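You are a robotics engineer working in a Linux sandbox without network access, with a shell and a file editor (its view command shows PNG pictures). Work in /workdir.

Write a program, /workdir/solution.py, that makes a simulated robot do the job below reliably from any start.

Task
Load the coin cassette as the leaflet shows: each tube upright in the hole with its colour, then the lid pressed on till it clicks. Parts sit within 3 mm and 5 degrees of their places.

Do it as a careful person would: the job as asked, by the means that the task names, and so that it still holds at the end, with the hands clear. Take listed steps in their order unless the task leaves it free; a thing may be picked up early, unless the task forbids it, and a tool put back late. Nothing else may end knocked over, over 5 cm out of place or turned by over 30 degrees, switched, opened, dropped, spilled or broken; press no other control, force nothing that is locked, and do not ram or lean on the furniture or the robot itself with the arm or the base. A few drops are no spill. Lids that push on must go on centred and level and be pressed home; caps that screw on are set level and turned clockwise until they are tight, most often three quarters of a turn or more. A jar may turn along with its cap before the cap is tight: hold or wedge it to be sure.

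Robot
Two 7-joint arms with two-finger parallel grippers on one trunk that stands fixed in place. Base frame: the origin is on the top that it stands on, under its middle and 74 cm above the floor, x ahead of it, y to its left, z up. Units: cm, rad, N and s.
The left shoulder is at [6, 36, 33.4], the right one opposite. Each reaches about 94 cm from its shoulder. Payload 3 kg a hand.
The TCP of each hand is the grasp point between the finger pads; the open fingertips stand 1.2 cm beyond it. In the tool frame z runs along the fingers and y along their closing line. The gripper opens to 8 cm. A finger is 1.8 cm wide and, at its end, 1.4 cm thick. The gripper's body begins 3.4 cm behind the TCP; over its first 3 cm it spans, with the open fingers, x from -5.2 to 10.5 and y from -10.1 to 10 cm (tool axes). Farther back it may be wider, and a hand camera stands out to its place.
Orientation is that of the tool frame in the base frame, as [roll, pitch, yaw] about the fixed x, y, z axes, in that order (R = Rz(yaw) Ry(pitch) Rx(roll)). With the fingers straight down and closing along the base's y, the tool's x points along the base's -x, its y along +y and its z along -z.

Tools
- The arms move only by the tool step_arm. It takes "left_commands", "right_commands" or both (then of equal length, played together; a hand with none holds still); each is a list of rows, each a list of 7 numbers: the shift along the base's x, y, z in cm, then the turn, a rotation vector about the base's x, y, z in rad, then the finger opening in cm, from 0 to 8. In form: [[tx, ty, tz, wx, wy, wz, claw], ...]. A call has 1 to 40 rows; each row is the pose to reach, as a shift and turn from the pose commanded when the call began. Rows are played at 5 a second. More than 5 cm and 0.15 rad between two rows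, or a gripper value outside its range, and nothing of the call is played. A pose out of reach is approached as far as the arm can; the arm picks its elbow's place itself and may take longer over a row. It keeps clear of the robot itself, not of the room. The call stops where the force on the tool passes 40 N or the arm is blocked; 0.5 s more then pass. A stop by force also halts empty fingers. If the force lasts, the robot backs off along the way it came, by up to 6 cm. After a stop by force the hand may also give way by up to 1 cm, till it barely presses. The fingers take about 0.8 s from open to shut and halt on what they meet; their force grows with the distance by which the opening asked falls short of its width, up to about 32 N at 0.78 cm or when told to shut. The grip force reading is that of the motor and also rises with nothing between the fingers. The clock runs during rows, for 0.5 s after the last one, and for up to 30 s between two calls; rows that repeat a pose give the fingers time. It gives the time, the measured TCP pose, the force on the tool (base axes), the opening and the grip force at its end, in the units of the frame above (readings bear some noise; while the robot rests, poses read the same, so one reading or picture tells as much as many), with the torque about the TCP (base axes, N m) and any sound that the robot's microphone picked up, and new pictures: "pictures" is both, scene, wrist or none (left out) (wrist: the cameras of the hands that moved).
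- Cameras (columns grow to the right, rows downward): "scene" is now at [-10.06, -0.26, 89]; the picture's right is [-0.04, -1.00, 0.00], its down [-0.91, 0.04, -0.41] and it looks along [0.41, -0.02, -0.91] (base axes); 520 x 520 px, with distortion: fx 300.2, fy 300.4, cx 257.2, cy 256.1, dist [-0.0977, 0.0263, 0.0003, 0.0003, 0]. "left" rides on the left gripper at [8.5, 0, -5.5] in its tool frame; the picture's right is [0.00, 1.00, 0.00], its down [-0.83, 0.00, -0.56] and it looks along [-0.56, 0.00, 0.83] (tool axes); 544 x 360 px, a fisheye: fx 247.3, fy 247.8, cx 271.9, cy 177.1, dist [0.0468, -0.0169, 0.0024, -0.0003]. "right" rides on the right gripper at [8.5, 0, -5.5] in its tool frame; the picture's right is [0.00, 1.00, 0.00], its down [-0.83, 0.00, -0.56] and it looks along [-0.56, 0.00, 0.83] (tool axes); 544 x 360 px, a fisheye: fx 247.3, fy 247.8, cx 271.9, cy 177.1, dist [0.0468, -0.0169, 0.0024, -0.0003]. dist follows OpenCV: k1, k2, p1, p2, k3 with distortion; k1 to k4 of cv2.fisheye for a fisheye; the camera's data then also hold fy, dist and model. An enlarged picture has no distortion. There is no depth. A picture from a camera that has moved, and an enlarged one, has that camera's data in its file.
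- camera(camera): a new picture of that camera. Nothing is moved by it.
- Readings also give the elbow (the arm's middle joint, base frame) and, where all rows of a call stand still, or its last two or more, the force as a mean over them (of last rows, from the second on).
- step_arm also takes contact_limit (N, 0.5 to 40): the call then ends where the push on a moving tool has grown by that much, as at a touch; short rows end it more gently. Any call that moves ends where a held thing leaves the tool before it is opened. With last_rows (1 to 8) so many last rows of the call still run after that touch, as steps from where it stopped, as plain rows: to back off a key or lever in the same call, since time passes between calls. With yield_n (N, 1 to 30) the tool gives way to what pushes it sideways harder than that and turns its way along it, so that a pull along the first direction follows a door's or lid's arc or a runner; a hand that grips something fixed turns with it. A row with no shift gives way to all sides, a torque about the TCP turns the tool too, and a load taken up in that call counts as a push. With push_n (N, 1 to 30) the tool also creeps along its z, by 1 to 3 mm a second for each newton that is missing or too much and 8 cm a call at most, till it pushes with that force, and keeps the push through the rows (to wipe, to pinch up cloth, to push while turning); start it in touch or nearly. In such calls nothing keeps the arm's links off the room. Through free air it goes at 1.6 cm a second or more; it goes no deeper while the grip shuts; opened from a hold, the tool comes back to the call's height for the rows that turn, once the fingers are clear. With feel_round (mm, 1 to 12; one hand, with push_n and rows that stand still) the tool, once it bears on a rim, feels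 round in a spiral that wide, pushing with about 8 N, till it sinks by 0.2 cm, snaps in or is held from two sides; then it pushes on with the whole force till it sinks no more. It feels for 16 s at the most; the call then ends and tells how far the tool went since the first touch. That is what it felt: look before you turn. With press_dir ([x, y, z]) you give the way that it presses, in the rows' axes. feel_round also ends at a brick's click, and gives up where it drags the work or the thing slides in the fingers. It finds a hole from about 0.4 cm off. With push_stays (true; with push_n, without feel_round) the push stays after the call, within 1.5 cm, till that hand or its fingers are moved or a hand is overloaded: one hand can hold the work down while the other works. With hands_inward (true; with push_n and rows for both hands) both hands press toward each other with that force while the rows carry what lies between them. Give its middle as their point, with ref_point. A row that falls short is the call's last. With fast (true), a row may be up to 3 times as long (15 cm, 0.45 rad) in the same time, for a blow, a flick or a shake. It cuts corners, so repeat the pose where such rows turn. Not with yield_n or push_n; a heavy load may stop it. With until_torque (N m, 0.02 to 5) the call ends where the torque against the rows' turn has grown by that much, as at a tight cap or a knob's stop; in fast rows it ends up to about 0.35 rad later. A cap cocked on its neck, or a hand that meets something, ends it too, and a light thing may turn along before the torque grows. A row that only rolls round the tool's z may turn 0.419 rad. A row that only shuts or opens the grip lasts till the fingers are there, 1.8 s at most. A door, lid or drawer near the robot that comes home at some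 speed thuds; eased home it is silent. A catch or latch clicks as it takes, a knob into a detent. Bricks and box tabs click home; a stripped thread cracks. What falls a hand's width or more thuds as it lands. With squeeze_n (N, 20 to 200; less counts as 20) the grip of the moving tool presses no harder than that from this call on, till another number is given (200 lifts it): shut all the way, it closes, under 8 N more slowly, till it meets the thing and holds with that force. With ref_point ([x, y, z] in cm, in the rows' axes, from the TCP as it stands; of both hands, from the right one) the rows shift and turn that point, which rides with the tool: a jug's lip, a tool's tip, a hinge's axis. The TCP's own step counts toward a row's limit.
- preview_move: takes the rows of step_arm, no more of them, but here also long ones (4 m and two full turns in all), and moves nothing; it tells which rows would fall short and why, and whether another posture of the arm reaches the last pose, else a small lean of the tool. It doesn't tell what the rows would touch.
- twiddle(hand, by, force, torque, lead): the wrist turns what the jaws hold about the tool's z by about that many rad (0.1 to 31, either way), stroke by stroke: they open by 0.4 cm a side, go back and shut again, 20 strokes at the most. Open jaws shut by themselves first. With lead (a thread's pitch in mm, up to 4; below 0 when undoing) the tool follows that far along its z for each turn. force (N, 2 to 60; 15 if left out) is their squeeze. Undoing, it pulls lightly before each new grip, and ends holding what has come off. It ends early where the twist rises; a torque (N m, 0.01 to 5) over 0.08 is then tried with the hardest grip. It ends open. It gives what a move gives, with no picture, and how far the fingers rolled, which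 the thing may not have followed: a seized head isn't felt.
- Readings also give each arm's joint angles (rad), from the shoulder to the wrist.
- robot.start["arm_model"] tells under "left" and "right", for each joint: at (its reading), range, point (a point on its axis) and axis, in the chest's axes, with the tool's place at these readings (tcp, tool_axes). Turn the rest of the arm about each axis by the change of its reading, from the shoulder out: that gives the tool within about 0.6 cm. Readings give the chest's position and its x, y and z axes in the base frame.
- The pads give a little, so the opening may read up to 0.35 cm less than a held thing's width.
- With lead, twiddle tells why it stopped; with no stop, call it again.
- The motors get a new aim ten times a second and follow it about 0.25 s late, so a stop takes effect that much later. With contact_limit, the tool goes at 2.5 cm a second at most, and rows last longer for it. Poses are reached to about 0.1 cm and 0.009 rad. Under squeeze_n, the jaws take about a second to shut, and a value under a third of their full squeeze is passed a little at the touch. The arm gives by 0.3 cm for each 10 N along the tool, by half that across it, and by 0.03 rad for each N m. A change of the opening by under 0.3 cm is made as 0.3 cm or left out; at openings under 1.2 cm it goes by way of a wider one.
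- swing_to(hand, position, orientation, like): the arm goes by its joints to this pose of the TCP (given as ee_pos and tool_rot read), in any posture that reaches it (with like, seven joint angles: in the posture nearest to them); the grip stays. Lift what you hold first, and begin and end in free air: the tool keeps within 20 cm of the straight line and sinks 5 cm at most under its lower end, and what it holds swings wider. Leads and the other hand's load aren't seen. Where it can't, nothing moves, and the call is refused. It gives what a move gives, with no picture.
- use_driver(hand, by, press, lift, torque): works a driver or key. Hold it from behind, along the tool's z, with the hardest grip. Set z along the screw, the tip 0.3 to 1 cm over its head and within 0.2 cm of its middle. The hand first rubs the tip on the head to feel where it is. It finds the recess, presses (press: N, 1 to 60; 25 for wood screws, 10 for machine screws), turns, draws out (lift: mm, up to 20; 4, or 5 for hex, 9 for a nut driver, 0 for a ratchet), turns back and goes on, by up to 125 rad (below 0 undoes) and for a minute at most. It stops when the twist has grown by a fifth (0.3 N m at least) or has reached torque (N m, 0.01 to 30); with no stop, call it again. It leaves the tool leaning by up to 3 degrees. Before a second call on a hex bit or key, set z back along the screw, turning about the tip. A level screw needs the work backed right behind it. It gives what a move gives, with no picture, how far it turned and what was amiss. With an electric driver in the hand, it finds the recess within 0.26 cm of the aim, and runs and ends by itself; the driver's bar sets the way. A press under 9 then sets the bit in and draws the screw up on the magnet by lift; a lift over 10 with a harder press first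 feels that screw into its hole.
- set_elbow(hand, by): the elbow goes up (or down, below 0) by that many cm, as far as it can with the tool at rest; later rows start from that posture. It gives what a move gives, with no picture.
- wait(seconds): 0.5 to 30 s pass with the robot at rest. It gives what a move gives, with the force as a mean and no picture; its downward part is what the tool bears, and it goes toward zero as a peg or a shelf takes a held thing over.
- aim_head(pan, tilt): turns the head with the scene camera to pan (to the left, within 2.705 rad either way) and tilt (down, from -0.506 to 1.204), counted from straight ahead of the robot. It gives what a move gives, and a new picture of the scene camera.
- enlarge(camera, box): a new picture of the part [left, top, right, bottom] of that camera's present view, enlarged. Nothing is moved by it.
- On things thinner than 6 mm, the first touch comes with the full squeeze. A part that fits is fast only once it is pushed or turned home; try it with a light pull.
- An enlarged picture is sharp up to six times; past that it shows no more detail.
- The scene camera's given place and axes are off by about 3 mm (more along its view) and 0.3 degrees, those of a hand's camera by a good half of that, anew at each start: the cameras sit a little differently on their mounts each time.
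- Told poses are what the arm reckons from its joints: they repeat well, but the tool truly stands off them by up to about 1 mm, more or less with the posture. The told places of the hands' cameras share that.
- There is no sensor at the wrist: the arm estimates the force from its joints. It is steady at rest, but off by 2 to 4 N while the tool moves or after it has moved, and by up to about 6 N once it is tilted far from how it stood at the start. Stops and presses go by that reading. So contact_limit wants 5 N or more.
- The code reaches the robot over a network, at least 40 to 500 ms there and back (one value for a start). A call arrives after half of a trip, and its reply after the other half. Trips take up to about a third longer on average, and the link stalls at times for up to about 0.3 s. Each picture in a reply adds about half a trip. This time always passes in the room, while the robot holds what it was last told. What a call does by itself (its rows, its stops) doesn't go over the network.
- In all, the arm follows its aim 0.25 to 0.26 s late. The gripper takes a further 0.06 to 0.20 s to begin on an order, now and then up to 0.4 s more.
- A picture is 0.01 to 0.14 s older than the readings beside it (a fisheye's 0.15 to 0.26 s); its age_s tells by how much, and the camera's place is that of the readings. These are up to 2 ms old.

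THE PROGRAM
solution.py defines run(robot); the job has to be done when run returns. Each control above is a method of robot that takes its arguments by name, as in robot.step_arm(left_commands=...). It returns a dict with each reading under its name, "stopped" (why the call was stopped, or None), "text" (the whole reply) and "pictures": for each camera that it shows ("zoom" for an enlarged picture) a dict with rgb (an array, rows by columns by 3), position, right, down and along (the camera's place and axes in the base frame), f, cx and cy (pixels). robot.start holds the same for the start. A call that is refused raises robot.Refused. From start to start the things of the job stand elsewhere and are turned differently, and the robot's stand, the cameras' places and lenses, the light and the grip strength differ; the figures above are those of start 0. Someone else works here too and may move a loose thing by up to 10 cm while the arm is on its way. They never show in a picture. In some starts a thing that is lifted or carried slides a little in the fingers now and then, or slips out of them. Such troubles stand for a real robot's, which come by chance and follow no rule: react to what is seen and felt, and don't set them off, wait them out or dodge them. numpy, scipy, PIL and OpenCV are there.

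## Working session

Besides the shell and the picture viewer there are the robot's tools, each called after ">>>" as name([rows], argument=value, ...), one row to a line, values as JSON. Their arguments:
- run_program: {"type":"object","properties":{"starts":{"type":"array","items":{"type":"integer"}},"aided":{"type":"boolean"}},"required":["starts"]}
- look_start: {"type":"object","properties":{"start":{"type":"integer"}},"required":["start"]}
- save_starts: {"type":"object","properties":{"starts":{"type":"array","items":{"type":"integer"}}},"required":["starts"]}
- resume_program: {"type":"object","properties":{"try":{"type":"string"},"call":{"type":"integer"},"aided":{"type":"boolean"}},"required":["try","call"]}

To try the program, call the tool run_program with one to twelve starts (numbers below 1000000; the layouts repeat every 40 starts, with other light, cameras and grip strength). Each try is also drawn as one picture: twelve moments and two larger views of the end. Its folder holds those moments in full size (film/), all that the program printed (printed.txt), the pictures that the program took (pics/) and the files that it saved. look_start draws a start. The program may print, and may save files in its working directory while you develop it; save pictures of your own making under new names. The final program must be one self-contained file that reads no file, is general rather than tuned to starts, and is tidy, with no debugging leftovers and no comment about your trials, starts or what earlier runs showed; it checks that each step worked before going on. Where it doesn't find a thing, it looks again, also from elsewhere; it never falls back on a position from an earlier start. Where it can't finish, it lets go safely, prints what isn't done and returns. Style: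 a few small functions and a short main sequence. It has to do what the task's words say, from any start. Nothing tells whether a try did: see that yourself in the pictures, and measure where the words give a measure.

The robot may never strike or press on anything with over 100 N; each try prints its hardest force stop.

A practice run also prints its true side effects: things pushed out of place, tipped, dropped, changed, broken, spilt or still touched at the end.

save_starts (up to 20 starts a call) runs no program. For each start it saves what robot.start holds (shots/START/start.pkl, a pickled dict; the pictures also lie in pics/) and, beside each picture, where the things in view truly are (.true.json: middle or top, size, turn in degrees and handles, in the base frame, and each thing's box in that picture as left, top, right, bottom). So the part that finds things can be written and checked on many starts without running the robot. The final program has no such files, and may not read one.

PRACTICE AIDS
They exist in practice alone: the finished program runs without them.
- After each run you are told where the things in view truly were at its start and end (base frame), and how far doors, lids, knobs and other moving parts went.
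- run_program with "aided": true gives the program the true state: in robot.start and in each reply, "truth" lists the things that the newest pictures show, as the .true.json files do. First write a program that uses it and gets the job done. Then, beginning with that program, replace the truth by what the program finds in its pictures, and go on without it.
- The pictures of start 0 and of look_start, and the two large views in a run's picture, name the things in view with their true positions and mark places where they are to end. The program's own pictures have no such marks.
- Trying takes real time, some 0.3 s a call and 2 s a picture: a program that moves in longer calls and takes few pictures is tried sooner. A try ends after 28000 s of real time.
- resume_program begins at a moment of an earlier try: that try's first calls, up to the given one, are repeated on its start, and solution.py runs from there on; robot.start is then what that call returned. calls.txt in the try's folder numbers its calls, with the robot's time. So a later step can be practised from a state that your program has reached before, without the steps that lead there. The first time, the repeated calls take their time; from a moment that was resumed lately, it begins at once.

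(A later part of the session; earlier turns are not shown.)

```bash
cd /workdir && ls && wc -l src/* && cat src/a_shapes.py && cat src/b_see.py
```

```text
base.py
build.sh
bundle.py
cam.py
cls.py
colstat.py
exp1.py
exp2.py
exp3.py
exp4.py
exp5.py
lg.sh
lidrect.py
mcview.py
mkcache.py
mont.py
ov.py
pics
pk.py
prog.py
runs
scenes.pkl
shots
slides.py
slips.py
solution.py
src
src_v1
src_v2
src_v3
start0
sub.py
sv.py
t_all.py
t_hand.py
t_hue.py
t_ik.py
t_lid.py
t_map.py
t_mc.py
t_plan.py
t_plan2.py
t_prev.py
t_scene.py
t_seat.py
t_seat2.py
t_shove.py
t_survey.py
t_swing.py
t_tape.py
t_true.py
t_vote.py
t_vote2.py
t_vote3.py
t_why.py
t_why2.py
tile.py
top.py
truth.py
v
  249 src/a_shapes.py
  146 src/b_see.py
  158 src/c_arm.py
  112 src/d_scene.py
  267 src/e_plan.py
  245 src/f_steps.py
   11 src/x_collect.py
   25 src/x_drift.py
   25 src/x_post.py
   25 src/x_prev.py
   36 src/x_push.py
   63 src/z_dbg.py
 1362 total
"""Load the coin cassette: each tube into the hole of its colour, then the lid.

Lengths are in cm. A pose is (x, y, z, roll, pitch, yaw) in the base frame.
A hand's pose has its x toward the hand camera and its z toward the wrist.
"""
from collections import Counter, namedtuple
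from copy import copy
from functools import partial
from itertools import islice, product

import cv2
import numpy as np
from scipy.spatial.transform import Rotation

# ---------------------------------------------------------------- geometry


def pose_at(x=0., y=0., z=0., roll=0., pitch=0., yaw=0.):
    """One pose, or an array of poses where the arguments are arrays."""
    return np.stack(np.broadcast_arrays(x, y, z, roll, pitch, yaw), -1).astype(float)


def grid(*axes):
    """All combinations of the given values, one in each row."""
    return np.array(list(product(*map(np.atleast_1d, axes))), float)


def axes_of(pose):
    return Rotation.from_euler('xyz', pose[..., 3:]).as_matrix()


def to_base(pose, points):
    return points @ axes_of(pose).swapaxes(-1, -2) + pose[..., None, :3]


def to_local(pose, points):
    return (points - pose[:3]) @ axes_of(pose)


def unit(v):
    return v / (np.linalg.norm(v, axis=-1, keepdims=True) + 1e-9)


def wrapped(angle, period=2 * np.pi):
    return (angle + period / 2) % period - period / 2


def grip_of(hands, things):
    """How things sit in hands: their place in the hand's axes and the difference in angles."""
    offset = (things - hands)[..., None, :3] @ axes_of(hands)
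    return np.concatenate([offset[..., 0, :], (things - hands)[..., 3:]], -1)


def thing_in(hands, grip):
    return np.concatenate([to_base(hands, grip[None, :3])[..., 0, :], hands[..., 3:] + grip[3:]], -1)


def hand_for(things, grips):
    hands = things - grips
    hands[..., 4] = wrapped(hands[..., 4])
    hands[..., :3] = things[..., :3] - (axes_of(hands) @ grips[..., :3, None])[..., 0]
    return hands


def box(x, y, z):
    """A box as its low and its high corner. One number stands for plus and minus."""
    return np.array([(-r, r) if np.isscalar(r) else r for r in (x, y, z)], float).T


def path(*corners, step=.5):
    """Points along straight lines, each with the direction of its line."""
    parts = []
    for a, b in zip(np.array(corners, float), np.array(corners[1:], float)):
        n = int(np.linalg.norm(b - a) / step) + 1
        along = (np.arange(n)[:, None] + .5) / n
        parts.append(np.c_[a + along * (b - a), np.tile(unit(b - a), (n, 1))])
    return np.vstack(parts)


def rectangle(x, y, z, step=.5):
    (x0, y0, _), (x1, y1, _) = box(x, y, 0)
    return path((x0, y0, z), (x1, y0, z), (x1, y1, z), (x0, y1, z), (x0, y0, z), step=step)


def circle(x, y, z, radius, n=20):
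    c, s = np.cos(np.arange(n) * 2 * np.pi / n), np.sin(np.arange(n) * 2 * np.pi / n)
    return np.c_[x + radius * c, y + radius * s, np.full(n, z), -s, c, np.zeros(n)]


# ---------------------------------------------------------------- the things

# Tube radii, in the order of the leaflet and of the holes. A tube's z points to its coin.
TUBES = dict(purple=1.468, yellow=1.342, green=1.392, orange=1.292, blue=1.168, red=1.242)
HALF = 5.25                                     # half the length of a tube
HOLES = {name: (k - 2.5) * 3.8 for k, name in enumerate(TUBES)}
ROW, PIN = .4, 12.3                             # y of the holes and x of the pins in the frame
PLATE, BLOCK, POST, PIN_TOP = .85, 4.2, 11.9, 12.85
SEATS = {name: np.array([x, ROW, 1.2 + HALF]) for name, x in HOLES.items()}
HOLES_IN = {'frame': np.array(list(SEATS.values())), **dict.fromkeys(('stand 1', 'stand 2'), grid((-4.8, 0, 4.8), 0, .7 + HALF))}
SEATS['lid'] = np.array([0, ROW, POST + .8])
PATCH = grid((-2, 2), (-3.4, -1.4), (PLATE, BLOCK))     # round the colour patches before a hole
LEAN = .5                                       # of the leaflet, per cm of height

ROUND = (*TUBES, 'tape', 'base', 'shoulder')
SOLIDS = {name: [box(r, r, HALF)] for name, r in TUBES.items()}
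SOLIDS.update(
    table=[box(300, 300, (-50, 0))],
    wall=[box((0, 50), 300, 300)],
    pole=[box(3.5, 3.5, (0, 5)), box((-4, 6.4), 2, (9, 13)), box((-12, 1.5), 1.5, (0, 100))],
    margin=[box((-12, 4), 4, (15, 100))],       # round the pole, which a pressing arm does not avoid by itself
    base=[box(8.5, 8.5, (0, 42)), box(10, 10, (21, 42))],
    shoulder=[box(11, 11, (21, 45))],
    hand=[box((-5.2, 1.3), 10.1, (3.4, 9)), box(1, (1.5, 3.8), (-1.2, 3.4)), box(1, (-3.8, -1.5), (-1.2, 3.4))],
    tape=[box(6, 6, (0, 2.5))],
    lid=[box(13.4, 2.1, .8)],
    stand=[box(8, 3.6, (0, .7)), box(7.2, 2.5, (0, 2.7))],
    leaflet=[box((LEAN * z, 19.3), 21, (0, z + 2.5)) for z in np.arange(0, 26, 2)],
    frame=[box(13.9, 4.35, (0, PLATE)), box(13.15, (-1.5, 2.3), (0, BLOCK)),
           box((11.42, 13.15), (-1.5, 2.3), (0, POST)), box((-13.15, -11.42), (-1.5, 2.3), (0, POST))]
    + [box((x - .4, x + .4), (0, .8), (0, PIN_TOP)) for x in (-PIN, PIN)])

# Hue in degrees, saturation and brightness, each from and to, with the mat as white balance.
COLOURS = dict(
    purple=(250, 320, .16, 1, .1, 9), yellow=(42, 66, .6, 1, .3, 9), green=(85, 160, .42, 1, .15, 9),
    orange=(21, 38, .72, 1, .3, 9), blue=(195, 245, .22, 1, .15, 9), red=(-20, 17, .55, 1, .2, 9),
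    wood=(15, 42, .33, 1, .3, 9), mat=(85, 135, .16, .36, .55, 9), dark=(-30, 330, 0, .4, 0, .55),
    grey=(-30, 330, 0, .13, 0, 9), pale=(-30, 330, 0, .18, .75, 9))


def on_leaflet(y, z):
    return grid(0, y, z) @ [[1, 0, 0], [0, 1, 0], [LEAN, 0, 1]]


def tube_look(name, r):
    """A tube as seen from its y side. Its window and its label hide some of the colour."""
    def bands(angles, zs, radius):
        return np.array([[(radius * np.sin(a), radius * np.cos(a), z) for a in angles] for z in zs])

    return [(name, .7, bands((-1, -.5, 0, .5, 1), np.linspace(-5, 3.5, 8), .85 * r)),
            (name, .3, bands((-1, -.5, 0, .5, 1), np.linspace(-5, 5, 8), .85 * r).reshape(-1, 3)),
            ('mat', -.5, grid((-.7 * r, .7 * r), 0, np.linspace(-5, 5, 9))),
            ('mat', -.4, np.r_[circle(0, 0, -5, .7 * r, 6), circle(0, 0, 5, .7 * r, 6)][:, :3]),
            (name, -1, grid((-r - 2, -r - .5, r + .5, r + 2), 0, np.linspace(-7, 7, 7))),
            (name, -.3, grid((-.5, .5), (-r, r), (-6.5, 6.5)))]


# How things look: groups of points, each with a colour that speaks for or against.
# Where a group comes in bands, the best point of each band counts.
LOOKS = {name: tube_look(name, r) for name, r in TUBES.items()}
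LOOKS.update(
    lid=[('grey', .7, rectangle(12.9, 1.6, .8, 2.5)[:, :3]),
         ('mat', -.3, rectangle(12.9, 1.6, .8, 2.5)[:, :3]),
         ('mat', .3, rectangle(14, 2.7, 0, 2.5)[:, :3]),
         ('grey', -.7, rectangle(15, 3.7, 0, 2.5)[:, :3])],
    stand=[('wood', 1, rectangle(7.3, 2.9, 1, 2)[:, :3]),
           ('wood', -1, rectangle(8.8, 4.4, 1, 2)[:, :3])],
    tape=[('blue', 1, circle(0, 0, 2.4, 4.8)[:, :3]),
          ('blue', -1, circle(0, 0, 2.4, 2)[:, :3]),
          ('blue', -.5, circle(0, 0, 1.2, 7)[:, :3])],
    leaflet=[('pale', 1, on_leaflet(np.linspace(-20, 20, 11), (1, 25.5))),
             ('pale', .5, on_leaflet((-20, 20), np.linspace(1, 25, 7))),
             ('pale', -1, on_leaflet(np.linspace(-20, 20, 11), (-1.5, 28))),
             ('pale', -.5, on_leaflet((-22.5, 22.5), np.linspace(1, 25, 7)))],
    frame=[('dark', .4, np.r_[grid(np.linspace(-PIN, PIN, 9), (-1, 1.8), BLOCK),
                              grid((-PIN, PIN), (-1, 1.8), (7, 9, 11.5))]),
           ('pale', .5, grid(np.linspace(-13, 13, 9), (-3.8, 2.9, 3.8), PLATE)),
           ('mat', -.3, rectangle(13.4, 3.8, PLATE, 3)[:, :3]),
           ('mat', .3, rectangle(14.5, 5, 0, 3)[:, :3])]
    + [(name, .1, grid((x - .8, x + .8), -2.35, PLATE)) for name, x in HOLES.items()])

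# The edges by which the frame and the lid are measured.
EDGES = dict(
    lid=np.vstack([rectangle(13.4, 2.1, .8)] + [circle(x, 0, .8, .44, 12) for x in (-PIN, PIN)]
                  + [rectangle((x - .16, x + .16), 1.38, .8, .3) for x in HOLES.values()]),
    frame=np.vstack(
        [rectangle(13.9, 4.35, PLATE, .7), rectangle(11.42, (-1.52, 2.32), BLOCK, .7)]
        + [rectangle((x - 1.5, x + 1.5), (-3, -1.7), PLATE) for x in HOLES.values()]
        + [circle(x, ROW, BLOCK - .15, TUBES[name] + .05) for name, x in HOLES.items()]
        + [rectangle(sorted((11.42 * side, 13.15 * side)), (-1.5, 2.3), POST, .4) for side in (-1, 1)]
        + [path((x, y, BLOCK), (x, y, POST), step=.8) for x, y in grid((-13.15, -11.42, 11.42, 13.15), (-1.5, 2.3))]))


def edges(name, eye):
    """Points on a thing's edges with their directions, for an eye given in its own axes."""
    if name not in TUBES:
        return EDGES[name]
    r = TUBES[name]
    angles = np.arctan2(eye[1], eye[0]) + np.array([-1, 1]) * np.arccos(min(1, r / np.hypot(*eye[:2])))
    sides = [path((x, y, .2 - HALF), (x, y, HALF - .2), step=.3) for x, y in r * np.c_[np.cos(angles), np.sin(angles)]]
    return np.vstack(sides + [circle(0, 0, z, r - .02, 40) for z in (.05 - HALF, HALF - .05)])


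def hull(name):
    """Points all round a tube or the lid."""
    if name in TUBES:
        return np.vstack([circle(0, 0, z, TUBES[name], 6)[:, :3] for z in np.linspace(-HALF, HALF, 6)])
    return np.vstack([rectangle(13.4, 2.1, z, 1.5)[:, :3] for z in (-.8, .8)])


def width_of(name):
    return 2 * TUBES.get(name, 2.1)


def is_standing(name, pose):
    return name in TUBES and abs(pose[4]) < .1


def laid_flat(name, pose):
    """The pose of a thing at rest on the mat: a tube that does not stand lies."""
    pitch = 0 if name == 'lid' or is_standing(name, pose) else np.pi / 2 * np.sign(pose[4])
    return pose_at(*pose[:2], .8 if name == 'lid' else TUBES[name] if pitch else HALF, 0, pitch, pose[5])


def flipped(pose):
    return pose + pose_at(pitch=wrapped(pose[4] + np.pi) - pose[4])


def hand_points(opening):
    """Points all round the fingers, the body, the camera and the wrist of a hand."""
    pads = np.array([-1, 1])[:, None] * (opening / 2 + np.array([0, 1.4, 2.7]))
    return np.vstack(
        [grid((-.9, .9), pads[:, :2].ravel(), (-1.2, .4)), grid((-1, 1), pads[:, 2], 2),
         grid(np.linspace(-3.2, 3.2, 5), np.linspace(-10.1, 10.1, 13), 3.4),
         grid(np.r_[-5.2, 5:11.5:1.8], np.linspace(-2.6, 2.6, 4), 3.8), grid((-5.2, 11.5), (-2.6, 0, 2.6), (6.4, 9.5)),
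         rectangle(3.2, 10.1, 6.4, 2)[:, :3], rectangle(3.2, 10.1, 9.3, 3)[:, :3]]
        + [circle(0, 0, z, 6.5, 14)[:, :3] for z in np.arange(11, 30, 3)])


def gap(things, points, pad=0.):
    """Distance from each point to the nearest of the things, which are widened by pad."""
    flat, nearest = points.reshape(-1, 3), np.full(points.shape[:-1], 20.).ravel()
    for name, pose in things.items():
        solids = np.array(SOLIDS[name.split()[0]]) + np.array([[-pad, -pad, 0], [pad, pad, 0]])
        local = to_local(pose, flat)
        if name.split()[0] in ROUND:
            local = np.c_[np.hypot(local[:, 0], local[:, 1]), np.zeros(len(local)), local[:, 2]]
        near = np.flatnonzero(((local > solids[:, 0].min(0) - 9) & (local < solids[:, 1].max(0) + 9)).all(1))
        for low, high in solids:
            out = np.maximum(low - local[near], local[near] - high)
            nearest[near] = np.minimum(nearest[near], np.linalg.norm(out.clip(0), axis=1) + out.max(1).clip(max=0))
    return nearest.reshape(points.shape[:-1])


def without(things, *names):
    return {name: pose for name, pose in things.items() if name not in names}


def seat_of(name, frame):
    return np.r_[to_base(frame, SEATS[name][None])[0], frame[3:]]


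# ---------------------------------------------------------------- seeing

TABLE = grid(np.arange(-4, 76, 1.25), np.arange(-65, 66, 1.25))


class View:
    """A picture with its camera and a map for each colour."""

    def __init__(self, picture):
        self.picture = picture
        self.eye = np.array(picture['position'], float)
        self.axes = np.array([picture[k] for k in ('right', 'down', 'along')], float)
        rgb = cv2.GaussianBlur(picture['rgb'].astype(np.float32), (0, 0), .7) + 1
        hue, saturation, value = cv2.split(cv2.cvtColor(rgb, cv2.COLOR_RGB2HSV))
        mat = (abs(hue - 108) < 35) & (abs(saturation - .24) < .12) & (value > 30)
        rgb *= (.8, 1, .77) / np.median(rgb[mat], 0) if mat.mean() > .02 else 1 / np.median(rgb)
        self.tint = np.log(rgb) - np.log(rgb).mean(2, keepdims=True)
        hsv = cv2.cvtColor(rgb, cv2.COLOR_RGB2HSV)
        hsv[..., 0] = (hsv[..., 0] + 30) % 360 - 30
        self.maps = {name: cv2.GaussianBlur(
            np.float32(cv2.inRange(hsv, np.float32(c[::2]), np.float32(c[1::2])) > 0), (0, 0), 1)
            for name, c in COLOURS.items()}

    def within(self, pose):
        """The same view, in the axes of this pose."""
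        view = copy(self)
        view.eye, view.axes = to_local(pose, self.eye), self.axes @ axes_of(pose)
        return view

    def ignoring(self, parts):
        """The same view without these colours, each within the outline of its points."""
        view = copy(self)
        view.maps = dict(self.maps)
        for name, points in parts.items():
            view.maps[name] = cv2.fillConvexPoly(self.maps[name].copy(), cv2.convexHull(np.int32(self.pixels(points))), 0)
        return view

    def pixels(self, points):
        p = self.picture
        x, y, z = np.moveaxis(np.float32((points - self.eye) @ self.axes.T), -1, 0)
        k1, k2 = np.float32(p['dist'][:2]) if p.get('model') in ('fisheye', 'radial') else (0, 0)
        off = np.hypot(x, y) + 1e-6
        r = np.arctan2(off, z) if p.get('model') == 'fisheye' else off / np.maximum(z, 1)
        scale = r * (1 + r * r * (k1 + k2 * r * r)) / off
        return np.stack([p['f'] * scale * x + p['cx'], p.get('fy', p['f']) * scale * y + p['cy']], -1)

    def sample(self, image, points):
        """The image's values at an array of rows of points."""
        return cv2.remap(image, np.float32(self.pixels(points)), None, cv2.INTER_LINEAR)

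    def colour(self, name, points):
        return self.sample(self.maps[name], points)


def likeness(views, name, poses):
    """How much the pictures look like the thing at each pose: up to about 1 for each view."""
    score, axes = np.zeros(len(poses)), axes_of(poses)
    for view in views:
        if name in TUBES:
            side = unit(np.cross(view.eye - poses[:, :3], axes[..., 2]))
            axes = np.stack([side, np.cross(axes[..., 2], side), axes[..., 2]], -1)
        for colour, weight, points in LOOKS[name]:
            found = view.colour(colour, points.reshape(-1, 3) @ axes.swapaxes(1, 2) + poses[:, None, :3])
            score += weight * found.reshape(len(poses), len(points), -1).max(2).mean(1)
    return score


def climb(score, guess, spread, rounds=10):
    """Cross-entropy search for the best pose near the guess. Gives it and its score."""
    rng, pose, steps = np.random.default_rng(0), guess, np.diag(spread)
    for _ in range(rounds):
        trials = pose + rng.normal(size=(250, len(steps))) @ steps
        strain = (((trials - guess) / (spread + 1e-9)) ** 2).sum(1)
        best = trials[np.argsort(score(trials) - .005 * strain)[-25:]]
        pose, steps = best.mean(0), (best - pose) / 5
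    return pose, score(pose[None])[0]


def free_likeness(views, name, taken, poses):
    """The likeness, much lowered where the pose is inside one of the things already found."""
    core = grid(0, 0, (-4.2, 0, 4.2) if name in TUBES else 0)
    return likeness(views, name, poses) - 5 * (gap(taken, to_base(poses, core)).min(1) < .7)


def search(views, name, taken, height=0., pitch=0., turns=24, play=0.):
    """The best free pose for a thing at this height and pitch, give or take its play, and its score."""
    score = partial(free_likeness, views, name, taken)
    colour, _, points = LOOKS[name][0]
    cells = np.c_[TABLE, np.full(len(TABLE), height + points[..., 2].mean())]
    hits = sum(view.colour(colour, cells[None])[0] for view in views)
    seeds = TABLE[hits >= min(.3, np.sort(hits)[-4])][:5000] if turns > 1 else TABLE
    poses = pose_at(*seeds.T[..., None], height, 0, pitch, np.arange(turns) * 2 * np.pi / turns).reshape(-1, 6)
    first = np.concatenate([score(part) for part in np.array_split(poses, len(poses) // 4000 + 1)])
    spread = pose_at(.7, .7, yaw=.08 * (turns > 1)) + play
    return best_of(climb(score, poses[k], spread, 8) for k in np.argsort(first)[-4:])


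def best_of(found):
    return max(found, key=lambda pose_score: pose_score[1])


def fit_edges(view, name, pose, spread, blur, others):
    """The nearby pose at which the thing's edges lie on the picture's, and the share that do."""
    lines = edges(name, to_local(pose, view.eye))
    points = to_base(pose, lines[:, :3])
    pixels = view.pixels(points)
    sight = points[:, None] + (view.eye - points)[:, None] * np.linspace(.015, .9, 80)[:, None]
    image = cv2.GaussianBlur(np.sqrt(np.float32(view.picture['rgb'])), (0, 0), blur)
    shown = (gap({**others, name: pose}, sight).min(1) > -.08) & (abs(pixels / image.shape[1::-1] - .5) < .48).all(1)
    if shown.sum() < 30:
        return pose, 0
    along = unit(view.pixels(to_base(pose, lines[:, :3] + .05 * lines[:, 3:])) - pixels)[shown]
    slopes = [cv2.Sobel(image, -1, *order) for order in ((1, 0), (0, 1))]
    steepest = cv2.dilate(np.sqrt((slopes[0] ** 2 + slopes[1] ** 2).sum(2)), np.ones((int(6 * blur),) * 2))
    slopes = [slope / (cv2.GaussianBlur(steepest, (0, 0), blur)[..., None] + .6 / blur) for slope in slopes]

    def score(poses):
        right, down = (view.sample(slope, to_base(poses, lines[shown, :3])) for slope in slopes)
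        return np.linalg.norm(right * along[:, 1:] - down * along[:, :1], axis=2).mean(1)

    return climb(score, pose, spread, 16)


def measure(view, name, guesses, doubt, slack, others):
    """A thing's pose in a close picture: by colour within doubt, then by edges, also within slack."""
    rough, score = climb(partial(likeness, [view], name), guesses[0], doubt)
    fits = []
    for pose in (rough, *guesses):
        for spread, blur in ((doubt / 2, 4), (doubt / 4 + slack, 2), (doubt / 8 + slack / 2, 1.3)):
            pose, quality = fit_edges(view, name, pose, spread, blur, others)
        fits.append((pose, quality))
    pose, quality = best_of(fits)
    if quality < .35 or name in TUBES and score < .3:
        raise Retry(f'{name}: not where it was expected')
    return pose


def enlarged(robot, camera, lens, points):
    """A view, enlarged to hold these points of the lens's view."""
    size = np.array(lens.picture['rgb'].shape[1::-1])
    pixels = lens.pixels(points).clip(0, size)
    half = np.clip(np.ptp(pixels, axis=0).max() / 2 + 12, 45, size.min() / 2)
    middle = np.clip((pixels.min(0) + pixels.max(0)) / 2, half, size - half)
    return View(robot.enlarge(camera=camera, box=np.r_[middle - half, middle + half].tolist())['pictures']['zoom'])
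```

```bash
cd /workdir && cat src/c_arm.py src/d_scene.py
```

```text
# ---------------------------------------------------------------- an arm

STRETCHED = .8                                  # the elbow's angle, under which it is not to go


class Retry(Exception):
    """A step did not work, so the table has to be looked at anew."""


def between(corners, length, turn):
    """Poses from one corner to the next, at most this far apart, without the first corner."""
    parts = []
    for a, b in zip(corners, corners[1:]):
        n = int(max(np.linalg.norm((b - a)[:3]) / length, np.linalg.norm((b - a)[3:]) / turn)) + 1
        parts.append(np.linspace(a, b, n + 1)[1:])
    return np.vstack(parts)


class Arm:
    """One arm: its readings, the pose it was told (aim) and a model of its joints."""

    def __init__(self, robot, side):
        self.robot, self.side = robot, side
        self.sign = 1 if side == 'left' else -1
        self.model = {key: np.array(value) for key, value in robot.start['arm_model'][side].items()}
        self.chest = np.array(robot.start['chest position'])
        self.shoulder = self.chest + self.model['point'][0]
        self.rest = self.unwound(pose_at(30, 66 * self.sign, 42, 0, .15, np.pi / 2 * self.sign))
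        self.opening, self.grip, self.clicked = 8., None, False
        self.aim = np.full(6, np.pi)
        self.read(robot.start)
        self.pose = self.aim = self.unwound(self.pose)
        self.lens = View(robot.start['pictures'][side]).within(self.pose)

    def read(self, reply):
        self.pose = np.r_[reply[self.side + '_ee_pos'], reply[self.side + '_tool_rot']]
        self.pose[3] = wrapped(self.pose[3] - np.pi)
        self.pose[5] = self.aim[5] + wrapped(self.pose[5] - self.aim[5])
        self.width, self.stopped = reply[self.side + '_width'], reply.get('stopped')
        self.angles, self.elbow = np.array(reply[self.side + '_joint angles']), reply[self.side + '_elbow']
        self.clicked |= any(word in str(reply.get('heard')) for word in ('snap', 'click'))

    def bearing(self, poses):
        return np.arctan2(poses[..., 1] - self.shoulder[1], poses[..., 0] - self.shoulder[0])

    def unwound(self, poses):
        """The same poses, with the yaw counted from the middle of the last joint's range."""
        middle = self.bearing(poses) + np.pi + self.sign * self.model['range'][6].mean()
        return poses + pose_at(yaw=middle + wrapped(poses[..., 5] - middle) - poses[..., 5])

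    def forward(self, angles):
        """TCP, hand axes, and a point and the axis of each joint, for rows of joint angles."""
        turn, shift, points, axes = np.eye(3)[None], np.tile(self.chest, (len(angles), 1)), [], []
        for point, axis, change in zip(self.model['point'], self.model['axis'], (angles - self.model['at']).T):
            points.append(shift + turn @ point)
            axes.append(np.broadcast_to(turn @ axis, shift.shape))
            turn = turn @ Rotation.from_rotvec(np.outer(change, axis)).as_matrix()
            shift = points[-1] - turn @ point
        hand = turn @ (self.model['tool_axes'].T * (1, -1, -1))
        return shift + turn @ self.model['tcp'], hand, np.stack(points, 1), np.stack(axes, 1)

    def solve(self, poses):
        """Joint angles with the elbow up, their least distance from a limit, and points in the forearm."""
        angles = np.tile([0, 0, 0, 2., 0, 1.2, 0], (len(poses), 1))
        angles[:, 0] = -self.sign * self.bearing(poses)
        angles[:, 6] = self.sign * (poses[:, 5] - self.bearing(poses) - np.pi)
        wanted, free = axes_of(poses), [0, 1, 3, 4, 5, 6]
        for _ in range(14):
            tcp, hand, points, axes = self.forward(angles)
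            miss = np.c_[(poses[:, :3] - tcp) / 30, Rotation.from_matrix(wanted @ hand.swapaxes(1, 2)).as_rotvec()]
            effect = np.concatenate([np.cross(axes, tcp[:, None] - points) / 30, axes], 2)[:, free]
            step = np.linalg.solve(effect @ effect.swapaxes(1, 2) + .003 * np.eye(6), effect @ miss[..., None])[..., 0]
            angles[:, free] += step / np.maximum(1, 2 * abs(step).max(1, keepdims=True))
        low, high = self.model['range'].T
        room = np.minimum(np.minimum(angles - low, high - angles).min(1), angles[:, 3] - STRETCHED)
        elbow, wrist, fork = points[:, 3], points[:, 4], 5 * axes[:, 5]
        forearm = np.stack([(elbow + wrist) / 2, (elbow + 3 * wrist) / 4, wrist + fork, wrist - fork], 1)
        return angles, np.where(abs(miss).max(1) < .01, room, -1), forearm

    def rows(self, poses):
        turns = Rotation.from_matrix(axes_of(poses) @ axes_of(self.aim).T).as_rotvec()
        for last, turn in zip(turns, turns[1:]):
            if np.linalg.norm(turn - last) > np.pi:
                turn -= 2 * np.pi * unit(turn)
        rows = np.c_[poses[:, :3] - self.aim[:3], turns, np.full(len(poses), self.opening)]
        return {self.side + '_commands': rows.tolist()}

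    def can_follow(self, corners):
        """Whether the robot itself expects to reach these poses in turn."""
        try:
            return 'every row is in reach' in self.robot.preview_move(
                **self.rows(between([self.aim, *corners], 100, .8)))['text']
        except self.robot.Refused:
            return False

    def play(self, poses, **options):
        """Go through the poses and tell whether the hand got to the last."""
        for part in np.array_split(poses, (len(poses) - 1) // 32 + 1):
            self.read(self.robot.step_arm(**self.rows(part), **options))
            off = abs(self.pose - part[-1])
            on_aim = not self.stopped and off[:3].max() < .25 and off[3:].max() < .025
            self.aim = part[-1] if on_aim else self.pose
            if self.stopped or off[:3].max() > 1 or off[3:].max() > .08:
                return False
        return True

    def move(self, *corners):
        """Go from corner to corner through free air, easing in and out."""
        for corner in corners:
            steps = between([self.aim, corner], 4, .085)
            if abs(corner - self.aim).max() < 1e-3:
                continue
            share = np.r_[.25, .5 + np.arange(len(steps)) + .25, len(steps), len(steps)].clip(0, len(steps)) / len(steps)
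            if not self.play(self.aim + np.outer(share, corner - self.aim)):
                raise Retry(self.stopped or f'the {self.side} hand fell short')

    def feel_to(self, pose, limit=8, step=.5):
        """Go to the pose slowly and tell whether nothing was in the way."""
        return self.play(between([self.aim, pose], step, .03), contact_limit=limit)

    def push_down(self, force, shift=0., **options):
        """Bear down with this force, on the spot or along a shift."""
        poses = between([self.aim] * 6 + [self.aim + shift], .7, 1)
        self.play(poses, push_n=force, press_dir=[0, 0, -1], **options)
        self.aim = self.pose

    def set_fingers(self, opening):
        self.opening = opening
        self.play(np.tile(self.aim, (3, 1)))

    def holds(self, name):
        return self.opening == 0 and abs(self.width - width_of(name)) < .4

    def raise_elbow(self):
        """Undo the sinking of the elbow that comes with long moves."""
        usual = self.forward(self.solve(self.aim[None])[0])[2][0, 3]
        if self.elbow[2] < usual[2] - 1:
            self.read(self.robot.set_elbow(hand=self.side, by=min(usual[2] - self.elbow[2], 20)))

    def swing_to_rest(self):
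        """Bring the hand to its rest and the joints to their usual posture there, if they are far from it."""
        usual = self.solve(self.rest[None])[0][0]
        if abs(self.angles - usual).max() > 1 or abs(self.aim - self.rest).max() > .3:
            try:
                reply = self.robot.swing_to(hand=self.side, position=self.rest[:3].tolist(), like=usual.tolist(),
                                            orientation=wrapped(self.rest[3:] + (np.pi, 0, 0)).tolist())
            except self.robot.Refused:
                return
            self.aim = self.rest
            self.read(reply)
            if self.stopped:
                self.aim = self.pose

    def look_at(self, points):
        """An enlarged view of these points through the hand camera."""
        return enlarged(self.robot, self.side, self.lens, to_local(self.pose, points))


# ---------------------------------------------------------------- the table

UP = pose_at(z=1)
CHANCE = np.random.default_rng(1)               # so that a second attempt differs from the first
ROBOT = {'pole': pose_at(), 'base 1': pose_at(6, 36), 'base 2': pose_at(6, -36)}
FIXTURES = ('frame', 36, 1), ('leaflet', 24, .8), ('tape', 1, .6), ('stand 1', 24, .8), ('stand 2', 24, .8)


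def coin_vote(view, name, pose):
    """Above 0 where a tube's label, which is next to its coin, shows at its z end."""
    r, eye = TUBES[name], to_local(pose, view.eye)
    angles = np.arctan2(eye[1], eye[0]) + np.linspace(-1.25, 1.25, 14)
    bands = [[(r * np.cos(a), r * np.sin(a), z) for a in angles] for z in (-4.6, -4.35, -4.1, -2, 0, 2, 4.1, 4.35, 4.6)]
    tints = view.sample(view.tint, to_base(pose, np.array(bands)))
    own = np.median(tints[3:6], (0, 1))
    coloured = (tints @ own / (own @ own + .01)).clip(0, 1).mean(1)
    return coloured[:3].mean() - coloured[6:].mean()


class Scene:
    """The poses of the things that a set of views shows. Those named as loaded were felt to go home."""

    def __init__(self, views, loaded, thorough):
        self.views, self.loaded, self.thorough = views, loaded, thorough
        self.things, self.scores, self.seated = {}, {}, []
        for name, turns, least in FIXTURES:
            self.keep(name, *search(views, name.split()[0], self.things, turns=turns), least)
        if 'frame' not in self.things:
            return
        patches = {name: to_base(self.things['frame'], PATCH + (x, 0, 0)) for name, x in HOLES.items()}
        self.plain_views = [view.ignoring(patches) for view in views]
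        # The coins make red look partly orange, and orange partly yellow, so red claims its place first.
        for name in [*reversed(TUBES), 'lid']:
            self.keep(name, *self.find(name), .8 if name == 'lid' else .5)
        mat = TABLE[self.bare(TABLE[None])[0]]
        self.things.update(ROBOT, table=pose_at(), wall=pose_at(np.percentile(mat[:, 0], 99) + 1))

    def keep(self, name, pose, score, least):
        if score > least:
            self.things[name], self.scores[name] = pose, score

    def is_plain(self):
        """Whether all that matters was seen clearly."""
        return all(self.scores.get(name, 0) > .85 for name in ('frame', 'leaflet', 'stand 2', *SEATS))

    def having(self, name, pose):
        """The scene as it will be with one thing moved."""
        scene = copy(self)
        scene.things = {**self.things, name: pose}
        return scene

    def bare(self, points):
        """Whether some view shows the bare mat at each of these rows of points."""
        return np.max([view.colour('mat', points[..., :2] @ np.eye(2, 3)) for view in self.views], 0) > .6

    def find_at_rest(self, name):
        """The best pose of a thing on the mat or in a hole, and its score."""
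        look = self.plain_views, name, self.things
        if name == 'lid':
            return search(*look, .8, 0, 36)
        holes = [hole for thing in HOLES_IN if thing in self.things for hole in to_base(self.things[thing], HOLES_IN[thing])]
        in_hole = partial(free_likeness, self.plain_views, name, without(self.things, *HOLES_IN))
        return best_of([search(*look, HALF, 0, 1), search(*look, TUBES[name], np.pi / 2)]
                       + [climb(in_hole, pose_at(*hole), pose_at(.2, .2), 6) for hole in holes])

    def find_askew(self, name):
        """The best pose of a thing that leans or lies on another, and its score less a handicap."""
        rests = grid((3, 6, 9, 13), (0, .4) if name == 'lid' else (.3, .9, 1.5))
        pose, score = best_of(
            search(self.plain_views, name, self.things, *rest, play=pose_at(z=1, pitch=.15)) for rest in rests)
        return pose, score - .1 * len(self.views)

    def is_seated(self, name, elsewhere):
        """Whether a thing is in its seat, where it is partly hidden, given its best score anywhere."""
        seen = likeness(self.views, name, seat_of(name, self.things['frame'])[None])[0] / len(self.views)
        elsewhere /= len(self.views)
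        if name == 'lid':
            return name in self.loaded and seen > .25
        if name in self.loaded:
            return 'lid' in self.loaded or seen > 0 or elsewhere < .2
        return seen > max(.05, elsewhere - .15)

    def find(self, name):
        """The pose of a tube or the lid, and its score."""
        pose, score = self.find_at_rest(name)
        if self.is_seated(name, score):
            self.seated.append(name)
            return seat_of(name, self.things['frame']), np.inf
        if self.thorough and score < .4 * len(self.views):
            pose, score = best_of([(pose, score), self.find_askew(name)])
        if name in TUBES and abs(pose[4]) > 1 and sum(coin_vote(view, name, pose) for view in self.views) < 0:
            pose = flipped(pose)
        return pose, score


def survey(robot, arms, head, loaded, thorough):
    """Look over the table from the head and the resting hands, and from more places if that leaves a doubt."""
    views = [enlarged(robot, 'scene', head, grid((-2, 62), (-10 * arm.sign, 54 * arm.sign), 0)) for arm in arms]
    views += [arm.look_at(grid((2, 58), (40 * arm.sign, -5 * arm.sign), 0)) for arm in arms]
    if not thorough and (scene := Scene(views, loaded, False)).is_plain():
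        return scene
    for arm in arms:
        for lookout in (pose_at(4, -38 * arm.sign), pose_at(10, -20 * arm.sign, pitch=.5)):
            arm.move(arm.rest + lookout + pose_at(*CHANCE.random(2) * (6, -6 * arm.sign)))
            views.append(View(robot.camera(camera=arm.side)['pictures'][arm.side]))
        arm.move(arm.rest)
    scene = Scene(views, loaded, True)
    if 'frame' not in scene.things:
        raise Retry('frame: not to be seen')
    return scene
```

```bash
cd /workdir && cat src/e_plan.py
```

```text
# ---------------------------------------------------------------- planning

LOOK_HEIGHT = 14                                # of the TCP over a thing, before it is grasped
LEVELS = np.array([8, 12, 15, 18, 23, 32, 41])  # at which the TCP may travel
HUBS = grid((22, 32, 44), (-40, -24, -8, 8, 24, 40))        # by way of which it may travel
Move = namedtuple('Move', 'name kind arm grip skew there onward end')
SEAT, STAND, LAY, DRAG = range(4)              # the kinds of move, the most direct first


def opening_for(name, skew=0.):
    return min((width_of(name) + 1.8 * abs(np.sin(skew))) / np.cos(skew) + 2.4, 8)


def grips_for(name):
    """Ways to hold a thing, by the kind of move: to seat it, to stand it elsewhere, to lay it anew."""
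    def ways(degrees, spots):
        grips = pose_at(pitch=np.radians(np.repeat(degrees, len(spots))))
        grips[:, :3] = -(axes_of(grips) @ np.tile(spots, (len(degrees), 1))[..., None])[..., 0]
        return grips

    if name == 'lid':
        along = grid((0, -4, 4, -8, 8), 0, .65)
        return [ways([0], along[:1]), ways([0, -15, 15, 30], along), ways([-45, -30, 45], along)]
    return [ways([0, -15, 15, -25, 25], grid(0, 0, 3.05)),
            ways([-55, -48, -40, -30, -15, 0, 15, 30, 40, 48, 55, 65, 75], grid(0, 0, 2.75)),
            ways([-140, -130, -120, -105, -90, -75, -65, 90, 105, 120, 130, 140], grid(0, 0, (0, -2, 2, -3.8, 3.8)))]


def off_the_table(hands):
    """The same poses, raised where the fingertips would touch the table."""
    lowest = .3 + 1.2 * np.cos(hands[..., 4]) + .9 * abs(np.sin(hands[..., 4]))
    return hands + pose_at(z=np.maximum(lowest - hands[..., 2], 0))


def over(hands):
    return hands + pose_at(z=np.maximum(LOOK_HEIGHT - hands[..., 2], 5.5))


def in_the_way(arm, things, name=None):
    """All that the arm has to keep off while it deals with the named thing."""
    return {**without(things, name), 'shoulder': pose_at(*arm.shoulder[:2] * (1, -1))}


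def joint_room(arm, obstacles, hands):
    """How far the joints are from a limit at each hand pose: below 0 if out of reach or the forearm would touch."""
    _, room, forearm = arm.solve(hands)
    return np.where(gap(without(obstacles, *ROBOT), forearm).min(1) > 6.5, room, -1)


def awkwardness(arm, obstacles, hands, opening):
    """A cost for each hand pose, infinite where it is out of reach or would touch something."""
    cost, room = np.full(len(hands), np.inf), joint_room(arm, obstacles, hands)
    fit = (room > .04) & (abs(hands[:, 4]) < 1.35)
    if fit.any():
        points = to_base(hands[fit], hand_points(opening))
        cost[fit] = 5 * (.35 - room[fit]).clip(0) + abs(hands[fit, 4]) + .3 * CHANCE.random(fit.sum())
        cost[fit] += .3 * (28 - np.linalg.norm(hands[fit, :2] - obstacles['shoulder'][:2], axis=1)).clip(0)
        for pad, price in ((.6, np.inf), (1.4, 2), (3, 1)):
            cost[fit] += np.where(gap(obstacles, points, pad).min(1) < 0, price, 0)
    return cost


def grasps(holds, things, name):
    """The ways to take a thing, given the grips for each arm, easiest first: (arm, hand pose, grip, skew).

    Fingers that come down skew on a lying tube turn it into line as they shut.
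    """
    pose, found = things[name], []
    if is_standing(name, pose):
        turned = pose * (1, 1, 1, 0, 0, 0) + pose_at(yaw=np.arange(24) * np.pi / 12)
    else:
        turned = np.array([pose, pose * (1, 1, 1, -1, -1, 1) + pose_at(yaw=np.pi)])
    for arm, skew in product(holds, (0, -.3, .3, -.6, .6, -.85, .85) if name in TUBES and len(turned) == 2 else [0]):
        poses = np.repeat(turned, len(holds[arm]), 0)
        hands = off_the_table(hand_for(poses, np.tile(holds[arm], (len(turned), 1))))
        grips, hands = grip_of(hands, poses), arm.unwound(hands + pose_at(yaw=skew))
        obstacles, opening = in_the_way(arm, things, name), opening_for(name, skew)
        cost = awkwardness(arm, obstacles, hands, opening) + 3 * abs(skew) + .2 * np.linalg.norm(grips[:, :3], axis=1)
        cost += .02 * np.linalg.norm(hands[:, :2] - arm.shoulder[:2], axis=1)
        for k in np.flatnonzero((cost < np.inf) & (arm.solve(over(hands))[1] > .02)):
            if gap({name: pose}, to_base(hands[k], hand_points(opening))).min() > .15 + .4 * abs(skew) and (
                    not skew or gap(obstacles, to_base(thing_in(hands[k], grips[k]), hull(name))).min() > -.7):
                found.append((cost[k], arm, hands[k], grips[k], skew))
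    return [way[1:] for way in sorted(found, key=lambda way: way[0])]


def ways_to_seat(arm, scene, name, grip):
    """Ways to the seat, easiest first: (the thing's pose there, the hand's pose beside it for a look)."""
    frame, obstacles = scene.things['frame'], in_the_way(arm, scene.things, name)
    turn, side, second = grid((0, np.pi), (-1, 1), (0, 1)).T
    aside, rise = (13.5 - 3.5 * second, 5.5) if name == 'lid' else (7, 5.5 + 7.5 * second)
    seats = arm.unwound(seat_of(name, frame) + pose_at(yaw=turn))
    hands = hand_for(seats, grip)
    besides = hands + pose_at(*np.outer(axes_of(frame)[:2, 1], side * aside), rise)
    cost = sum(awkwardness(arm, obstacles, poses, opening_for(name)) for poses in (hands, besides)) + side + 2.5 * second
    cost[gap(obstacles, to_base(thing_in(besides, grip), hull(name)), 1.5).min(1) < 1] = np.inf
    return [(seats[k], besides[k]) for k in np.argsort(cost) if cost[k] < np.inf]


def ways_to_spot(arm, scene, name, grip, near):
    """Ways to set a thing down on the bare mat, easiest first: (its pose there, the hand's pose over it)."""
    obstacles = in_the_way(arm, scene.things, name)
    pitch = 0 if -1.05 < wrapped(grip[4]) < 1.4 else np.pi / 2 * np.sign(wrapped(grip[4]))
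    height = .8 if name == 'lid' else TUBES[name] if pitch else HALF
    spots = arm.unwound(grid(np.arange(18, 56, 3), np.arange(-45, 46, 3), height, 0, pitch, np.arange(12) * np.pi / 6))
    spots = spots[np.hypot(spots[:, 0] - arm.shoulder[0], abs(spots[:, 1]) - abs(arm.shoulder[1])) > 31]
    outline = to_base(spots, hull(name)[::3])
    room = gap(without(obstacles, 'table'), outline * (1, 1, 0) + (0, 0, .5)).min(1)
    cost = sum(.05 * np.linalg.norm(spots[:, :2] - end[:2], axis=1) for end in (near, scene.things['frame']))
    cost += abs(spots[:, 5] - near[5]) / 3 - .7 * room.clip(0, 10)
    cost -= 6 * scene.bare(spots[:, None, :3] + circle(0, 0, 0, 13, 12)[:, :3]).mean(1)
    cost[(room < 2.5) | ~scene.bare(outline).all(1)] = np.inf
    best = np.argsort(cost)[:900]
    hands = hand_for(spots[best], grip)
    cost = cost[best] + awkwardness(arm, obstacles, off_the_table(hands), opening_for(name))
    return [(spots[best[k]], hands[k] + 6 * UP) for k in np.argsort(cost) if cost[k] < np.inf]


def clear_routes(arm, obstacles, points, start, goal, lowest):
    """Ways up, across and down to the goal on which the hand's points stay clear, low and short ones first."""
    def clear(poses, pad):
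        swept = to_base(poses, points)
        return np.minimum(gap(obstacles, swept, pad), gap(obstacles, swept - (0, 0, 2), pad)).min(1) > 0

    def tops(pose, pad):
        """The pose raised to each level, or else to the nearest level that will do."""
        poses = pose + pose_at(z=(LEVELS.clip(lowest) - pose[2]).clip(0))
        fit = np.flatnonzero((np.minimum.accumulate(joint_room(arm, obstacles, poses)) > .01) & clear(poses, pad))
        return {level: tuple(poses[fit[abs(fit - level).argmin()]]) for level in range(len(LEVELS)) if len(fit)}.values()

    def length(way):
        return np.linalg.norm(np.diff([start, *way, goal], axis=0)[:, :3] * (1, 1, 2), axis=1).sum() + 8 * len(way)

    for pad in (1.4, .5):
        ways = [list(ends) for ends in np.array(sorted(set(zip(tops(start, pad), tops(goal, pad)))))]
        ways += [[a, np.r_[hub, max(a[2], b[2]), (a + b)[3:] / 2], b] for a, b in ways for hub in HUBS]
        for way in sorted(ways, key=length):
            if all(clear(between(way, step, step / 13), pad).all() for step in (12, 2)) \
                    and joint_room(arm, obstacles, between(way, 4, .25)).min() > .01:
                yield way + [goal]


def route(arm, obstacles, points, goal, lowest=0, before=(), after=()):
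    """The corners of a clear way to the goal that the arm can follow between those before and after, or None.

    A slanted hand may also begin by drawing back along its fingers.
    """
    start = [arm.aim, *before][-1]
    back = start + pose_at(*np.outer(axes_of(start)[:, 2], (2, 5)))
    may_back = abs(start[4]) > .5 and gap(without(obstacles, *ROBOT), to_base(back, points)).min() > 0
    for first in [[], [back[1]]][:1 + may_back]:
        for way in islice(clear_routes(arm, obstacles, points, [start, *first][-1], goal, lowest), 0, 13, 4):
            if arm.can_follow([*before, *first, *way, *after]):
                return first + way
    return None


def ways_on(arm, scene, name, grip, ends, before=()):
    """Those of the first ends that the arm can carry the thing to: (the corners of the way, its pose there)."""
    points = np.r_[hand_points(width_of(name)), to_base(grip, hull(name))]
    for end, look in islice(ends, 5):
        corners = route(arm, in_the_way(arm, scene.things, name), points, look, 0, before, [hand_for(end, grip)])
        if corners:
            yield corners, end


def holds_for(arms, scene, name):
    """For each kind of grasp, the grips that each arm may use. For the seat: the least slanted that get there."""
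    grips, seating = grips_for(name), {}
    for arm, grip in product(arms, grips[SEAT]):
        if arm not in seating and any(ways_on(arm, scene, name, grip, ways_to_seat(arm, scene, name, grip))):
            seating[arm] = grip[None]
    return [seating, dict.fromkeys(arms, grips[STAND]), dict.fromkeys(arms, grips[LAY])]


def helps(holds, scene, name, spot, kind):
    """Whether a thing at this spot can be taken further by a more direct kind of move."""
    return any(any(carries(holds, scene.having(name, spot), name, better, 3)) for better in range(kind))


def carries(holds, scene, name, kind, tries=24):
    """The moves of this kind that carry a thing nearer to its seat."""
    found = grasps(holds[kind], scene.things, name)
    for arm, hand, grip, skew in (found[:6] + found[6::3])[:tries]:
        there = route(arm, in_the_way(arm, scene.things), hand_points(opening_for(name, skew)), over(hand), 18, (), [hand])
        if there:
            ends = ways_to_seat(arm, scene, name, grip) if kind == SEAT else (
                way for way in ways_to_spot(arm, scene, name, grip, hand)[:120:4] if helps(holds, scene, name, way[0], kind))
            for onward, end in islice(ways_on(arm, scene, name, grip, ends, there + [hand]), 2):
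                yield Move(name, kind, arm, grip, skew, there, onward, end)


def presses(name, pose):
    """Hand poses that put the shut fingertips just over the top of a lying thing."""
    tops = to_base(pose, grid((-11, -6, 0, 6, 11), (-1.2, 1.2), 0) if name == 'lid' else grid(0, 0, np.linspace(-4.2, 4.2, 5)))
    hands = grid(0, 0, .4 + TUBES.get(name, .8), 0, np.arange(-1, .8, .25), np.arange(24) * np.pi / 12)
    tips = (axes_of(hands) @ pose_at(.9 * np.sign(hands[:, 4]), 0, -1.2)[:, :3, None])[..., 0]
    hands = (hands + pose_at(*(tops[:, None] - tips).transpose(2, 0, 1))).reshape(-1, 6)
    return hands[gap({name: pose}, to_base(hands, hand_points(0))).min(1) > 0]


def strokes(arm, scene, name):
    """The straight ways in which the arm can drag a thing over the mat: (room gained, shift, hand poses)."""
    def room(shift):
        return gap(without(obstacles, 'table'), outline + shift[:3] + (0, 0, 4)).clip(0, 12).mean()

    pose, obstacles = scene.things[name], {**in_the_way(arm, scene.things, name), 'margin': pose_at()}
    outline, starts = to_base(pose, hull(name)), arm.unwound(presses(name, pose))
    first = awkwardness(arm, obstacles, starts, 0)
    for heading in pose[5] + np.arange(0, 6.2, np.pi / 6 if name == 'lid' else np.pi):
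        way, best = pose_at(np.cos(heading), np.sin(heading)), np.argsort(first)[:300]
        hands, cost = starts[best], first[best]
        for shift in np.outer(np.arange(2.5, 21, 2.5), way):
            cost = np.maximum(cost, awkwardness(arm, obstacles, hands + shift, 0))
            hands, cost = hands[cost < np.inf], cost[cost < np.inf]
            if not len(hands) or gap(without(obstacles, 'table'), outline + shift[:3]).min() < -.8:
                break
            x, y = (pose + shift)[:2]
            if x > 12 and (abs(y) < 36 or scene.bare((pose + shift + 15 * way)[None, None, :3]).all()):
                yield room(shift) - room(0 * shift), shift, hands[np.argsort(cost)[:15:5]]


def drags(holds, scene, name):
    """The moves that drag a lying thing to where it can be grasped, then those that only make it freer."""
    found = [(*stroke, arm) for arm in holds[LAY] for stroke in strokes(arm, scene, name)]
    for must_help, (gain, shift, hands, arm) in product((True, False), sorted(found, key=lambda way: -way[0])[:24]):
        end = laid_flat(name, scene.things[name] + shift)
        if helps(holds, scene, name, end, DRAG) if must_help else gain > .5:
            for hand in hands:
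                onward = [hand, hand + shift, over(hand + shift)]
                there = route(arm, in_the_way(arm, scene.things), hand_points(0), over(hand), 18, (), onward)
                if there:
                    yield Move(name, DRAG, arm, grip_of(hand, scene.things[name]), 0, there, onward, end)


def best_move(arms, scene, name, kinds):
    """Of the easiest moves for a thing, the one that lifts it least and seats it straightest, or None."""
    holds = holds_for(arms, scene, name)
    for kind in kinds if holds[SEAT] else ():
        moves = list(islice(drags(holds, scene, name), 1) if kind == DRAG else islice(carries(holds, scene, name, kind), 6))
        if moves:
            return min(moves, key=lambda move: max(20, *(corner[2] for corner in move.onward))
                       + 30 * abs(move.grip[4]) * (kind == SEAT))
    return None


def plan(arms, scene, wanted):
    """The next move for the wanted thing, or else for one that is in its way."""
    def distance(name):
        return np.linalg.norm((scene.things[name] - places)[:, :2], axis=1).min()

    if wanted not in scene.things:
        raise Retry(f'{wanted}: not to be seen')
    places, cleared = np.array([scene.things[wanted], seat_of(wanted, scene.things['frame'])]), scene
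    near = [name for name in without(SEATS, wanted, *scene.seated) if name in scene.things and distance(name) < 22]
    move = best_move(arms, scene, wanted, (SEAT, STAND, LAY))
    for name in sorted(near, key=distance):
        cleared = cleared.having(name, -100 * UP)
        if not move and best_move(arms, cleared, wanted, (SEAT, STAND, LAY)):
            move = best_move(arms, scene, name, (STAND, LAY))
    if not move and not is_standing(wanted, scene.things[wanted]):
        move = best_move(arms, scene, wanted, [DRAG])
    if not move:
        raise Retry(f'{wanted}: no way to reach it')
    return move
```

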